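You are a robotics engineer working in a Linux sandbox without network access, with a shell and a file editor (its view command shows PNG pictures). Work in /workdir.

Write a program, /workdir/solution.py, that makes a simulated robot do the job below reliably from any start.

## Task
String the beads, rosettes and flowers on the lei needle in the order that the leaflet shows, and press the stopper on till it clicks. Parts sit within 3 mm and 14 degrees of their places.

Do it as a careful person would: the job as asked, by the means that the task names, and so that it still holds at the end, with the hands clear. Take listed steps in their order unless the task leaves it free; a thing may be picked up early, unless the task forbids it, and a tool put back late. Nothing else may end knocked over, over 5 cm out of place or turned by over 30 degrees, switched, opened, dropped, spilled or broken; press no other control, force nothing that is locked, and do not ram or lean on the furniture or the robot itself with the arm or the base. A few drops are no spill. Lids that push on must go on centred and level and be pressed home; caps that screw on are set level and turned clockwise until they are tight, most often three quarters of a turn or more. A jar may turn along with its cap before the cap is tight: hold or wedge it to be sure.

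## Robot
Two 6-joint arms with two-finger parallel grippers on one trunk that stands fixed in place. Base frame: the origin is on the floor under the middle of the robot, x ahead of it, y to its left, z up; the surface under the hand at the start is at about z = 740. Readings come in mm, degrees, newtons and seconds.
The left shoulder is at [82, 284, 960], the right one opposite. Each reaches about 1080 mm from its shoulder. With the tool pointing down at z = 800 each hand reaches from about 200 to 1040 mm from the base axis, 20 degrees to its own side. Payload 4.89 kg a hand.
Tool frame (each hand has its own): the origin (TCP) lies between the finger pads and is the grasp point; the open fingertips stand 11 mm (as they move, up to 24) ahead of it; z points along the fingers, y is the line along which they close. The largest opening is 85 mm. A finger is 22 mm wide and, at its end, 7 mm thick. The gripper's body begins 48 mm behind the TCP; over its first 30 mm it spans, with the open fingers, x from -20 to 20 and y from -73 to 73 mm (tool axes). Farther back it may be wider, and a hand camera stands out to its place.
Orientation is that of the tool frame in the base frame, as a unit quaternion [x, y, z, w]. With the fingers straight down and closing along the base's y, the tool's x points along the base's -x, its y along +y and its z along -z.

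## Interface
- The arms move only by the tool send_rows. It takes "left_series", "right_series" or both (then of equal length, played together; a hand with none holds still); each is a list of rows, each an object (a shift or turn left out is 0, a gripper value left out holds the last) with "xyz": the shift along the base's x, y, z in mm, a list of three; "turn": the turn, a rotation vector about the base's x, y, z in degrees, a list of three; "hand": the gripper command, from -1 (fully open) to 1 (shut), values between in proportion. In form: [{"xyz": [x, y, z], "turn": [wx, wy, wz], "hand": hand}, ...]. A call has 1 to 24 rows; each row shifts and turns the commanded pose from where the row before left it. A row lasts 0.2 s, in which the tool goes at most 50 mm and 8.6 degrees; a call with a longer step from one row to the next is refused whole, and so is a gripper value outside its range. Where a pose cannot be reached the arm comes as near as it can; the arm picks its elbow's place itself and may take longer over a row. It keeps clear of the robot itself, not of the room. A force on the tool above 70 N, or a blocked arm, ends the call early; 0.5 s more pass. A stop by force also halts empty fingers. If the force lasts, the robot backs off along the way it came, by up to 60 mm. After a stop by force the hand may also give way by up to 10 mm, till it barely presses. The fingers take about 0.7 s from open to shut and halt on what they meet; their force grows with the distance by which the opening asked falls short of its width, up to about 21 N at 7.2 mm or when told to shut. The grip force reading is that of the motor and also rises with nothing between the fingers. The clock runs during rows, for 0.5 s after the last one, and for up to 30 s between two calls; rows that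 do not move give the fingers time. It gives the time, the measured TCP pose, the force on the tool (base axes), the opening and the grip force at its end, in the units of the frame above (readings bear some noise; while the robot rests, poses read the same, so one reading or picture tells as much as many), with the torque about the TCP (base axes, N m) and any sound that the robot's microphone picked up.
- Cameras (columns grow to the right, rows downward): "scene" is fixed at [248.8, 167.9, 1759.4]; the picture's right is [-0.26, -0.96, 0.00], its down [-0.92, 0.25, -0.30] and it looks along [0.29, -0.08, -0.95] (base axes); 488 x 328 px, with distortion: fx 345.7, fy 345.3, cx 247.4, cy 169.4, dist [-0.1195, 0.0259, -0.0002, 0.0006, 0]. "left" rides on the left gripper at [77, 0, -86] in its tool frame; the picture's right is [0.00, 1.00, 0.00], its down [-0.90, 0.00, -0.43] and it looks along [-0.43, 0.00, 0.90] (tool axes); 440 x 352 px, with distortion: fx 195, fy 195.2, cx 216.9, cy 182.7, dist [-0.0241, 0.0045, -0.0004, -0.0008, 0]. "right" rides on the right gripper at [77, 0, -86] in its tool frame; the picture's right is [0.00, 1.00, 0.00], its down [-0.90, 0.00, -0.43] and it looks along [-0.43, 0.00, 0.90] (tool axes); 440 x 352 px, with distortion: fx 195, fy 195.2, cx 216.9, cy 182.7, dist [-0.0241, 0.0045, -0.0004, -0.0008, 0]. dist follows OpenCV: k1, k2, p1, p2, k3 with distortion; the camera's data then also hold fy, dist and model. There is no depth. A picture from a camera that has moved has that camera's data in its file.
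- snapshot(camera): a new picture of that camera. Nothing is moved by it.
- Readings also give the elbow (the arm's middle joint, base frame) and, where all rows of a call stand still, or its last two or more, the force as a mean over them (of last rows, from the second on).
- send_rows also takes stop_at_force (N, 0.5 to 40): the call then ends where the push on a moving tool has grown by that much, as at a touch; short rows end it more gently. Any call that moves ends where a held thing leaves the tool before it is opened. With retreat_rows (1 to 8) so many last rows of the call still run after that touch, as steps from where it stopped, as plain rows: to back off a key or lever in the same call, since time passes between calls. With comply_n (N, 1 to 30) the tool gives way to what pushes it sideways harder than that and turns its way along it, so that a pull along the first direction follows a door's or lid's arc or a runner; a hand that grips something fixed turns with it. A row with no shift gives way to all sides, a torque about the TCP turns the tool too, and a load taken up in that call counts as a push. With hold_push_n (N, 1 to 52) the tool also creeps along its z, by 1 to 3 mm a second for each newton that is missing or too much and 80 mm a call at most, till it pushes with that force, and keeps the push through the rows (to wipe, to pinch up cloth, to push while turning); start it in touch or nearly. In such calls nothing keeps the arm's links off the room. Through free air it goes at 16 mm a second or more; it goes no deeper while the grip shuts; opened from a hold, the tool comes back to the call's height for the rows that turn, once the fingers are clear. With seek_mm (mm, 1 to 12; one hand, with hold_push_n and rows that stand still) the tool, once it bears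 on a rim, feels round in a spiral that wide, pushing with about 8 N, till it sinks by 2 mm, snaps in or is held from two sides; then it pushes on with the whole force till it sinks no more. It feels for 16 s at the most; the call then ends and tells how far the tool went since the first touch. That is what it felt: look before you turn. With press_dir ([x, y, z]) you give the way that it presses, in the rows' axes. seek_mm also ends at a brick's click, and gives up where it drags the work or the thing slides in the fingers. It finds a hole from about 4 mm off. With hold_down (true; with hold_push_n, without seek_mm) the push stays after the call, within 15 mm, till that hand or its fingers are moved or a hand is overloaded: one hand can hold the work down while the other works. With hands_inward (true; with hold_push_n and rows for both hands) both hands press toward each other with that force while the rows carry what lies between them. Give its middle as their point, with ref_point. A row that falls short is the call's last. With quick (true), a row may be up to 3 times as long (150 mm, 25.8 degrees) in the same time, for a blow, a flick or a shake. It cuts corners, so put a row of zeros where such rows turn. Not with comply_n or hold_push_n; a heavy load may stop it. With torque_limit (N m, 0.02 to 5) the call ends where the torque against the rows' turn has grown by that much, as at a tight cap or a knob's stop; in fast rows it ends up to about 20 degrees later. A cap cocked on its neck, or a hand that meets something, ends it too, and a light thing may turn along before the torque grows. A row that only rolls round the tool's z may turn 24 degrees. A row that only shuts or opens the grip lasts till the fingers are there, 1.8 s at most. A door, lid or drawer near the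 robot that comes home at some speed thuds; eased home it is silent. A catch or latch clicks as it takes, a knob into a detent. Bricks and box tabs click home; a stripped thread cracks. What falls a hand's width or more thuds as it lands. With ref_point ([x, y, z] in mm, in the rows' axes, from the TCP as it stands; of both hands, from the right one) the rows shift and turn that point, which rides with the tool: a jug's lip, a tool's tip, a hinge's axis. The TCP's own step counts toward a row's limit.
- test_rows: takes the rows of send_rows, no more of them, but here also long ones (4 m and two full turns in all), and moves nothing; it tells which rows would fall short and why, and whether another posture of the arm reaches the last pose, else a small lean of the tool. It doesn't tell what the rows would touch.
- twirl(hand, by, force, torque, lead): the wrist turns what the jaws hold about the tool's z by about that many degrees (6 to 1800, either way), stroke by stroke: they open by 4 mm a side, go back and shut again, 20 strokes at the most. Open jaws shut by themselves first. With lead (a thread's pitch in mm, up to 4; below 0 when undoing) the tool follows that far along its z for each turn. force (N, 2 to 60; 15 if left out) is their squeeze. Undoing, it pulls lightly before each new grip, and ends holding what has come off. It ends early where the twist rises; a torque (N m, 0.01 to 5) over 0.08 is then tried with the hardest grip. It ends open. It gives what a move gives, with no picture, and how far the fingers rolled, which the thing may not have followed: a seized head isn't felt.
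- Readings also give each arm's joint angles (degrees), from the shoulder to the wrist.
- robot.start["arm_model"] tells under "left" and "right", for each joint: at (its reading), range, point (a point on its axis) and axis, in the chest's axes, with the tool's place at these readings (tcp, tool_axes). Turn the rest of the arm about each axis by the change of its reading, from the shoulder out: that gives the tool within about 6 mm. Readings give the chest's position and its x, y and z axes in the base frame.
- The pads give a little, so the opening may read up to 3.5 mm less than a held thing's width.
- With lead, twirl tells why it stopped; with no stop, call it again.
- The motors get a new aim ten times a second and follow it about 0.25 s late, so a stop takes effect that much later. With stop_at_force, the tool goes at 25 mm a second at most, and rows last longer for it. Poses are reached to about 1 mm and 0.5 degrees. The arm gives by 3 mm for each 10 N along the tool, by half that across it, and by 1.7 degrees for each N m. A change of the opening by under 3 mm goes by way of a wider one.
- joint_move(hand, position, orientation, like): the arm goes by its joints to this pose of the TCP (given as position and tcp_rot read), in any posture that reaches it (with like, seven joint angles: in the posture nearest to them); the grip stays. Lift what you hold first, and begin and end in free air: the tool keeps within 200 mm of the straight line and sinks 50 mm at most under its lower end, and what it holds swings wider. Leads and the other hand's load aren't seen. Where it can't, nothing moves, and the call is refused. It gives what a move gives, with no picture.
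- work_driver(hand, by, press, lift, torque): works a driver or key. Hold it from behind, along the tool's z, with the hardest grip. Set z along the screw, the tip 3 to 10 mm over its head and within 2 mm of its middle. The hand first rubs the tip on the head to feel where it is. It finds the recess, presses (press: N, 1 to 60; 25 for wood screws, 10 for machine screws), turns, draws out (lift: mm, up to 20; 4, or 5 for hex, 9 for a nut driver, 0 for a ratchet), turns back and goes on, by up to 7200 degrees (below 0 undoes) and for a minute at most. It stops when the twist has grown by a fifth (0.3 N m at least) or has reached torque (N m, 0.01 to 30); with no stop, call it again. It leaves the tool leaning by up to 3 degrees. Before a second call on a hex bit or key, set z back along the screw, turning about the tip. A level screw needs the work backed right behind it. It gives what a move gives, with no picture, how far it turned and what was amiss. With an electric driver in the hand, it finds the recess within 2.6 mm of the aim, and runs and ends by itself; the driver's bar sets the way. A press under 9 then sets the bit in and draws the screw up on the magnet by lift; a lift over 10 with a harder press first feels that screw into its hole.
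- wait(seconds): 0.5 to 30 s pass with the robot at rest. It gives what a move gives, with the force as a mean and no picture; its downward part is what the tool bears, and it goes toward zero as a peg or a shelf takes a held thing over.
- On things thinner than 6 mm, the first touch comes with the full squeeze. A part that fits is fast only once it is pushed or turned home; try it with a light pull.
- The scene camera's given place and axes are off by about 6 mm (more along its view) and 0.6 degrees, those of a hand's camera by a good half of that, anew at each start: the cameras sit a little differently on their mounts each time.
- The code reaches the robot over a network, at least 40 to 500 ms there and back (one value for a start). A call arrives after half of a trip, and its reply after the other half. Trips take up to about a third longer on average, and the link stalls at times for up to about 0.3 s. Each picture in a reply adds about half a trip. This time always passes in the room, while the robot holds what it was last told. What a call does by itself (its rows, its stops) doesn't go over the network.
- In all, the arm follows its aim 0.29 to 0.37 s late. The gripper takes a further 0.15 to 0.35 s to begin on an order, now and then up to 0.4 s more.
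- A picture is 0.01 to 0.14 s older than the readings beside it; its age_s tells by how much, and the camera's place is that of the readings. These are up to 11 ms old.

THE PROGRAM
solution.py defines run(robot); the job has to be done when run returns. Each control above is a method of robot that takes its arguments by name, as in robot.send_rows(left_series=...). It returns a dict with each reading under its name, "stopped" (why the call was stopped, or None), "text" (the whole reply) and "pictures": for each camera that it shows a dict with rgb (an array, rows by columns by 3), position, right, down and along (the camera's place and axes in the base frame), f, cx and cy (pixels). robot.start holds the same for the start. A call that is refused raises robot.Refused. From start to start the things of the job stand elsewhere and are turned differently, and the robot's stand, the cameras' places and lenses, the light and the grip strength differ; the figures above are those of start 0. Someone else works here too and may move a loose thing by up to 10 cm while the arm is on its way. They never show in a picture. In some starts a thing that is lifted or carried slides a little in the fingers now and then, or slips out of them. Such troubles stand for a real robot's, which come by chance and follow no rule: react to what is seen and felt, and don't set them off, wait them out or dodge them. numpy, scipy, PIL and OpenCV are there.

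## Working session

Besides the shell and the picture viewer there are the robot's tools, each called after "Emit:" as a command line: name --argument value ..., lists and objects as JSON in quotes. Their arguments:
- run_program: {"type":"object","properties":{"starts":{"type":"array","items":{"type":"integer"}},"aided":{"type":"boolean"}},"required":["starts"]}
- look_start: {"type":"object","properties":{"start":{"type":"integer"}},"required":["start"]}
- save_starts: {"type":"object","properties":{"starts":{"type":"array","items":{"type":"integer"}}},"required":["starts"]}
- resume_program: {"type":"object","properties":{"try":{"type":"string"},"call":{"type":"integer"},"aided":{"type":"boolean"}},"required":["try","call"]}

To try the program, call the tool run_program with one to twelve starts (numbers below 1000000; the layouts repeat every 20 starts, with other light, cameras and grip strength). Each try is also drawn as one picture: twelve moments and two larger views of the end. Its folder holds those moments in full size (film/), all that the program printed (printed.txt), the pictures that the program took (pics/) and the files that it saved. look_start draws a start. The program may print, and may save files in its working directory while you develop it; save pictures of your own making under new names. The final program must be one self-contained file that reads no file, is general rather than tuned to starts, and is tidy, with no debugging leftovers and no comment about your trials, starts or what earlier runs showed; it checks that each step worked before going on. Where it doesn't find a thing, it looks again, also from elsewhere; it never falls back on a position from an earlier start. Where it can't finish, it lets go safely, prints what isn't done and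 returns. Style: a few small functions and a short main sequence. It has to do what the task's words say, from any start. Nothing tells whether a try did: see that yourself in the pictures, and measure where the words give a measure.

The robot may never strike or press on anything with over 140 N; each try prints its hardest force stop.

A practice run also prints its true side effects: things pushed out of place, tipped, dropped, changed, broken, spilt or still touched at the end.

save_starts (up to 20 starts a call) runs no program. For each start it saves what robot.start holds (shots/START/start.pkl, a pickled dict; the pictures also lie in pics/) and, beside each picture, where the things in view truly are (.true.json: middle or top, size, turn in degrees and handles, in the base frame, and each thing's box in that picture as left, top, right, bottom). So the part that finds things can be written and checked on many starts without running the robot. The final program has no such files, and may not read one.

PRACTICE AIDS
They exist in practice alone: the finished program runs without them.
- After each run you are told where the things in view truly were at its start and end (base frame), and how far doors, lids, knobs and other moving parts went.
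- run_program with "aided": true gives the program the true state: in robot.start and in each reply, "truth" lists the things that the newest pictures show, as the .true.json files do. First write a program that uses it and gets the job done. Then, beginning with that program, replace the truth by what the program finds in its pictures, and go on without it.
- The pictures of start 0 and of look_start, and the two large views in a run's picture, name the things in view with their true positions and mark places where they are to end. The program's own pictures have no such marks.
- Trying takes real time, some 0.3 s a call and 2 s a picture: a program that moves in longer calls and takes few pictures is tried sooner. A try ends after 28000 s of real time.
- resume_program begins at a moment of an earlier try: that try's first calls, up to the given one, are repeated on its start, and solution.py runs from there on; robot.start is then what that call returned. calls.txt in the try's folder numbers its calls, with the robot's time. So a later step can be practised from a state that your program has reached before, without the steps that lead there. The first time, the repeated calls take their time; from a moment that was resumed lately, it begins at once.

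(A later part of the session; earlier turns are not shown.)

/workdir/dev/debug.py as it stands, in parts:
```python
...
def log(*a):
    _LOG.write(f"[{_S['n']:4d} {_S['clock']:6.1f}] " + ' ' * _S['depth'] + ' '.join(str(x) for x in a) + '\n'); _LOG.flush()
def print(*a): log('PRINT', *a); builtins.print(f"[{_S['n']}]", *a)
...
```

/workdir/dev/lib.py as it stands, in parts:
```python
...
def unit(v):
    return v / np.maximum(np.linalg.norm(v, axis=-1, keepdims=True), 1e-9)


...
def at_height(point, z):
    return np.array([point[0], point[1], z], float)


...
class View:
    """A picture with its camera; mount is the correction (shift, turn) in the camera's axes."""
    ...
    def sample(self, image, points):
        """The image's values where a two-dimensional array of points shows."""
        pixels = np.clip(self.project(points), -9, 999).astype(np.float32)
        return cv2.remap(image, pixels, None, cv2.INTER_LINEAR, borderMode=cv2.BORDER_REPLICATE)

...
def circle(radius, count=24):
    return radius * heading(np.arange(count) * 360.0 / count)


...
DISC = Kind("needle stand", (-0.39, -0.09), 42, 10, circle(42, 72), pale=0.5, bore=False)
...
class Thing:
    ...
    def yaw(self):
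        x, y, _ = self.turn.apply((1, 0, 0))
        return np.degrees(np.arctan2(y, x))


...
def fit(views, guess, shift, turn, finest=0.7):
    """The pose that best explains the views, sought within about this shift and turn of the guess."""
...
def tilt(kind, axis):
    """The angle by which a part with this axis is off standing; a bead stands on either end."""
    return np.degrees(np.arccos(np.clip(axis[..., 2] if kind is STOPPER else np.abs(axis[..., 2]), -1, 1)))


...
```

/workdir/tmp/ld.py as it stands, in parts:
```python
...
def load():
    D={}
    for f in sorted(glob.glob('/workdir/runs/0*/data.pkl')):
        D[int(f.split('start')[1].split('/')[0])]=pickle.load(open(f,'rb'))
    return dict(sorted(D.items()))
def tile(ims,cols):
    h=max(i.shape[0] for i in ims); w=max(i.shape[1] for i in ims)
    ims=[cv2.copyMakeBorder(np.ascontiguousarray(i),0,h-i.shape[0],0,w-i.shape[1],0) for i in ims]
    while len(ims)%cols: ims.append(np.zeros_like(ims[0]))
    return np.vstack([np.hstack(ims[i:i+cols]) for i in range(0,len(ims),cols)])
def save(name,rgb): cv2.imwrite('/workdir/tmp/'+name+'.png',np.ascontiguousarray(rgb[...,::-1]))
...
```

```bash
cd /workdir && grep -B16 -m1 "PRINT" runs/014_start23/log.txt | cut -c1-200; grep -B12 "PRINT.*slipped" runs/014_start31/log.txt | cut -c1-200;  grep -B12 "PRINT.*has moved" runs/014_start28/log.txt | grep -v "> [lr]"| cut -c1-200; python3 - <<'E'
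import re,glob,numpy as np
np.set_printoptions(precision=2,suppress=True)
R={}
for f in glob.glob('runs/014_start*/log.txt'):
    for n,ax,s,e,y,t in re.findall(r'=inspect pics\[.*?\] <([a-z ]+) \[.*?ax\[(.*?)\].*?s\[(.*?)\]> TRUE err\[(.*?)\] yaw(\S+) tilt(\d+)',open(f).read()):
        ax=np.array(ax.split(),float); est=np.degrees(np.arccos(min(1,abs(ax[2])))); t=int(t); t=min(t,180-t)
        R.setdefault(n.split()[-1] if 'flower' in n else n,[]).append(np.array(e.split(),float))
        if est>1 or t>3: print(f[14:16],n,'est',round(est),'true',t,e,'|',s)
for n,v in R.items(): print(n,len(v),np.mean(v,0),np.std(v,0))
E
ls runs/014_start23/pics | tail -40 | head -20 | tr '\n' ' '
```

```text
[ 219  403.2]     > r 13  [ 456.3 -401.1  969.3] F [0.6 0.3 0.3] w 44.2 0.1 
[ 219  403.2]  inspect  left <glass bead [451.5 170.5 751.9] ax[0. 0. 1.] yaw0 s0.12>
[ 220  405.9]      > l 7  [527.3 243.5 795.1] F [0.  0.6 1.3] w 84.6 0.1 
[ 222  409.4]      > l 9  [472.7  96.9 795.4] F [ 1.7  0.  -0.9] w 84.6 0.0 
[ 224  412.0]      > l 5  [457.4 243.2 799.9] F [-0.9 -0.5 -0.2] w 84.6 0.0 
[ 225  412.0]  =inspect pics[68, 69, 70] <glass bead [451.1  168.7  749.08] ax[0. 0. 1.] yaw0 s[0.91 0.89 0.82]> TRUE err[ 0.1   0.7  -0.92] yaw-33.0 tilt0
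[ 225  412.0]  pick  left <glass bead [451.1  168.7  749.08] ax[0. 0. 1.] yaw0 s[0.91 0.89 0.82]>
[ 225  412.0]   =choose_grip [451.1  168.7  768.48  52.5    0.  ]
[ 226  416.3]      > l 8  [452.6 167.7 800.7] F [-0.4  0.2 -0.1] w 28.9 0.1 
[ 227  418.0]      > l 3  [452.6 167.9 782.1] F [ 0.  -0.2 -0.2] w 28.9 0.2 
[ 228  419.4]      > l 2  [451.4 169.6 782.4] F [ 0.  -0.6 -0.5] w 28.9 0.0 
[ 229  420.9]      > l 2  [450.6 168.  783.2] F [-0.2 -0.1  1. ] w 28.9 0.1 
[ 230  422.3]      > l 2  [450.3 169.1 782.5] F [-0.5 -0.2 -0.6] w 28.9 0.1 
[ 231  423.8]      > l 2  [451.2 168.8 782.3] F [-0.2 -0.2  0.4] w 28.9 0.1 
[ 232  423.8]   fit pics[71] <glass bead [451.7  168.4  749.08] ax[0. 0. 1.] yaw0 s[0.87]> d [ 0.6 -0.3  0. ] TRUE err[ 0.7   0.4  -0.92] yaw-33.0 tilt0
[ 233  426.5]      > l 6 {'stop_at_force': 4} [451.3 168.7 773.4] F [-0.7 -0.4  0.2] w 29.1 0.6 STOP stopped in row 6 (left hand): the force on the tool changed 
[ 233  426.5] PRINT Trying again: the fingers met something beside the glass bead.
[ 155  258.8]  =inspect pics[57, 58, 59] <rosette [710.11  60.41 752.68] ax[0. 0. 1.] yaw-61 s[1.   1.08 0.37]> TRUE err[ 1.11 -1.59 -1.32] yaw146.0 tilt149
[ 155  258.8]  pick  left <rosette [710.11  60.41 752.68] ax[0. 0. 1.] yaw-61 s[1.   1.08 0.37]>
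[ 155  258.8]   =choose_grip [703.82  71.91 768.29 118.68 -40.  ]
[ 156  263.5]      > l 16  [693.1  90.7 791.7] F [ 0.4 -0.9 -0.7] w 53.0 0.1 
[ 157  265.0]      > l 3  [698.3  80.5 777.5] F [0.2 0.4 0.4] w 53.0 0.0 
[ 158  266.2]      > l 2  [699.7  79.9 779.4] F [ 0.3 -0.4  0.5] w 53.0 0.2 
[ 159  266.2]   fit pics[60] <rosette [709.55  60.68 752.68] ax[0. 0. 1.] yaw-61 s[1.04]> d [-0.56  0.27  0.  ] TRUE err[ 0.55 -1.32 -1.32] yaw146.0 tilt149
[ 160  268.7]      > l 6 {'stop_at_force': 4} [705.3  71.9 770.1] F [0.8 0.4 2.7] w 53.0 0.5 
[ 161  270.3]      > l 2  [703.4  73.5 777.7] F [-8.6  6.5 17.4] w 20.0 37.5 
[ 162  272.0]      > l 4  [706.1  74.8 786.1] F [2.2 6.1 6.5] w 9.5 37.7 
[ 163  273.6]      > l 4  [694.7  89.1 802.2] F [ 0.7  0.3 -0.2] w 5.6 36.6 
[ 164  275.5]      > l 2  [694.8  89.1 802.2] F [0.1 0.5 0.4] w 30.1 0.1 
[ 164  275.5] PRINT Trying again: the rosette has slipped out of the fingers.
[ 327  623.4] fetch  pearl bead
[ 327  623.4]  inspect  right <pearl bead [ 529.09 -198.73  752.  ] ax[0. 0. 1.] yaw0 s0.11>
[ 333  634.2]  =inspect pics[99, 100, 101] <pearl bead [ 529.48 -200.49  747.9 ] ax[0. 0. 1.] yaw0 s[ 1.1   1.03 -0.11]> TRUE err[ 21.48 -70.49   0.9 ] yaw-83.0 tilt0
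[ 333  634.2]  pick  right <pearl bead [ 529.48 -200.49  747.9 ] ax[0. 0. 1.] yaw0 s[ 1.1   1.03 -0.11]>
[ 333  634.2]   =choose_grip [ 529.48 -200.49  767.3     0.      0.  ]
[ 337  643.9]   fit pics[102] <pearl bead [ 527.85 -203.69  747.9 ] ax[0. 0. 1.] yaw0 s[0.14]> d [-1.63 -3.2   0.  ] TRUE err[ 19.85 -73.69   0.9 ] yaw-83.0 tilt0
[ 337  643.9] PRINT Trying again: the pearl bead has moved.
36 stopper est 85 true 90 -0.73  0.5   0.09 | 0.48 0.49 0.51 0.42 0.49 0.53
39 glass bead est 54 true 57 -0.23  1.12  0.03 | 0.58 0.88 0.61 0.86 0.66 0.71
22 glass bead est 79 true 90 -1.72  0.44 -0.26 | 0.79 0.63 0.85 0.73 0.67 0.59
22 stopper est 0 true 9  0.32 -0.87  0.15 | 0.55 0.56 0.47
31 glass bead est 41 true 43  0.23 -1.33 -0.74 | 0.93 0.62 0.85 0.99 0.62 1.07
31 rosette est 0 true 31  1.11 -1.59 -1.32 | 1.   1.08 0.37
31 rosette est 0 true 21  0.62 -0.28 -0.74 | 1.   1.11 0.78
31 rosette est 0 true 21  0.5  -0.44 -0.24 | 0.99 1.07 0.99
31 rosette est 0 true 21  0.65 -0.26 -0.83 | 0.9  1.09 0.8 
31 rosette est 0 true 21  0.63 -0.33 -0.3  | 0.98 1.   0.88
32 glass bead est 63 true 64  0.26  0.21 -0.41 | 0.65 0.62 0.9  0.44 0.89 0.9 
32 glass bead est 51 true 57 -1.12  0.58  0.51 | 0.79 0.6  0.89 0.57 0.98 0.88
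27 pearl bead est 57 true 64 -0.15 -0.63  0.37 | 0.64 0.72 0.37 0.97 0.44 0.37
28 glass bead est 60 true 57  0.39  1.24 -0.49 | 0.6  0.57 0.6  0.75 0.87 0.63
glass bead 31 [-0.35  0.39 -0.69] [0.84 0.72 0.37]
rosette 32 [-0.1   0.28  0.65] [0.95 0.87 0.72]
flower 26 [-0.37 -0.15  1.33] [0.58 0.62 0.26]
pearl bead 15 [ 0.79 -4.76  0.23] [ 5.57 17.57  0.41]
stopper 9 [-0.36  0.15  0.22] [0.7  0.73 0.43]
380_right.json 380_right.png 382_left.json 382_left.png 383_right.json 383_right.png 385_left.json 385_left.png 386_right.json 386_right.png 390_left.json 390_left.png 392_left.json 392_left.png 394_left.json 394_left.png 396_left.json 396_left.png 401_left.json 401_left.png 
```

```bash
cd /workdir && ls runs/014_start23/pics | grep png | sed -n '70,76p' | tr '\n' ' '; ls runs/014_start31/pics | grep png | sed -n '58,66p' | tr '\n' ' '; cd tmp; python3 - <<'E'
from ld import *
import glob
def g(run,ids):
    f=sorted(x for x in glob.glob(f'../runs/{run}/pics/*.png') if not x.split('/')[-1].startswith('000'))
    return [cv2.imread(f[i])[...,::-1] for i in ids]
save('a',tile(g('014_start23',[68,70,71])+g('014_start31',[57,59,115]),3))
E
```

```text
241_right.png 253_right.png 257_left.png 259_left.png 261_left.png 268_left.png 274_left.png 170_left.png 171_right.png 175_left.png 177_left.png 179_left.png 181_left.png 186_left.png 196_left.png 197_right.png 
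```

View /workdir/tmp/a.png

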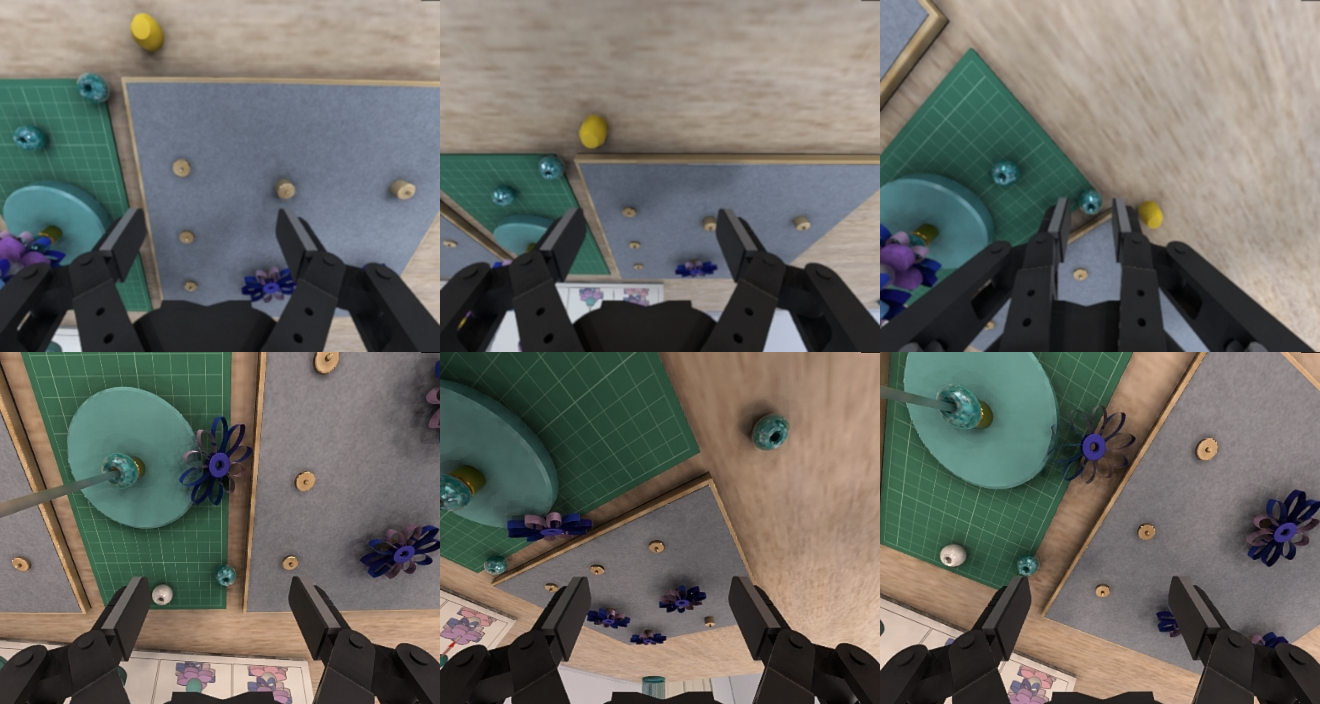

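```bash
cd /workdir
cd tmp && cat > v6.py <<'E'
from ld import *
import re
for run in ['014_start22','014_start28','014_start32','014_start36']:
    P=pickle.load(open(f'../runs/{run}/pics.pkl','rb')); L=open(f'../runs/{run}/log.txt').read(); out=[]
    for blk in L.split('] thread  ')[1:]:
        a=blk.split()[0]
        m=re.findall(r'<needle stand \[(.*?)\].*?\n.*=needle_line \[(.*?)\]',blk); f=re.findall(r'follow_held.*\n.*fit pics\[(\d+)\]',blk)
        if not m or not f: continue
        d,n=[np.array(x.split(),float) for x in m[0]]
        v=View(P['pics'][int(f[0])],P['mount'][a],30,P['cast'][a])
        r=fit([v],Thing(DISC,d),(6,6,0),(0,0,0)); u=unit(at_height(d-v.eye,0)); e=r.centre-(n if np.linalg.norm(n-d)<1.5 else d)
        out.append(f"{e@u:+.1f},{np.cross(u,e)[2]:+.1f}({r.score[0]:.1f})")
    print(run[-2:],' '.join(out))
    out=[]
    for i in range(2,20):
        p=P['pics'][i]; a='left' if p['position'][1]>d[1] else 'right'
        v=View(p,P['mount'][a],85,P['cast'][a]); d0=np.array(re.findall(r'<needle stand \[(.*?)\]',L)[0].split(),float)
        if v.sample(v.unhidden,(d0+circle(42))[None]).min()<1: continue
        r=fit([v],Thing(DISC,d0),(6,6,0),(0,0,0)); u=unit(at_height(d0-v.eye,0)); e=r.centre-d0
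        out.append(f"{np.degrees(np.arccos(unit(v.eye-d0)[2])):.0f}:{e@u:+.1f}")
    print('   ',' '.join(sorted(out)))
E
python3 v6.py
```

```text
22 +0.4,+0.3(0.7) +0.2,+0.3(0.7) +0.4,+0.5(0.7) +0.3,+0.1(0.7) +0.5,-0.3(0.7) +0.0,+0.8(0.6) +0.3,+0.5(0.5) -0.3,-0.1(0.6) +0.3,+0.8(0.5) +1.1,+0.1(0.5) +0.9,+0.9(0.6) +0.4,+0.2(0.6) +0.7,+0.0(0.5) +0.5,+0.5(0.5) +0.2,+0.5(0.5)
    31:+0.1 31:+1.5 32:+2.1 32:-0.5 58:+0.1 58:+2.1
28 +0.2,+0.1(0.7) -0.3,+0.4(0.8) +0.2,-0.2(0.7) +0.4,+0.1(0.6) +0.5,-0.3(0.7) +0.4,+0.3(0.6) +0.6,+0.5(0.6) +0.1,-0.2(0.6) +0.3,-0.2(0.5) -0.5,+0.7(0.5) +0.9,-0.1(0.6) +0.1,-0.0(0.6) +0.3,+0.4(0.6) -0.8,-0.3(0.5) +0.2,+1.0(0.5)
    31:-0.5 32:+0.3 32:-0.0 58:-0.1 59:+0.3
32 -0.8,-0.2(0.7) +0.4,-1.0(0.7) +0.2,+0.7(0.8) -0.3,-0.2(0.7) +0.1,-0.9(0.6) -0.9,-0.1(0.7) -0.2,+0.0(0.6) -0.6,-0.1(0.5) -0.5,+0.5(0.6) -0.1,-0.3(0.6) -1.5,+0.4(0.6) -0.2,+1.0(0.6) -0.3,-0.0(0.6) -0.2,-0.3(0.6)
    30:+0.4 31:+0.2 31:-0.0 32:-0.4 62:+0.9 62:+3.3
36 -0.0,+0.1(0.7) -0.3,+0.0(0.7) +0.7,+0.1(0.7) +0.2,+0.1(0.6) -0.2,-0.1(0.7) +0.2,+0.1(0.6) -0.6,+0.4(0.5) -0.4,+0.4(0.5) -0.3,+0.1(0.5) +0.3,-0.4(0.5) -0.3,-0.1(0.5) +0.4,+0.3(0.6) -0.3,-0.1(0.5) -0.6,+0.4(0.5)
    30:+1.8 31:+0.9 31:+2.5 32:+1.6 58:+1.7 59:+2.1
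```

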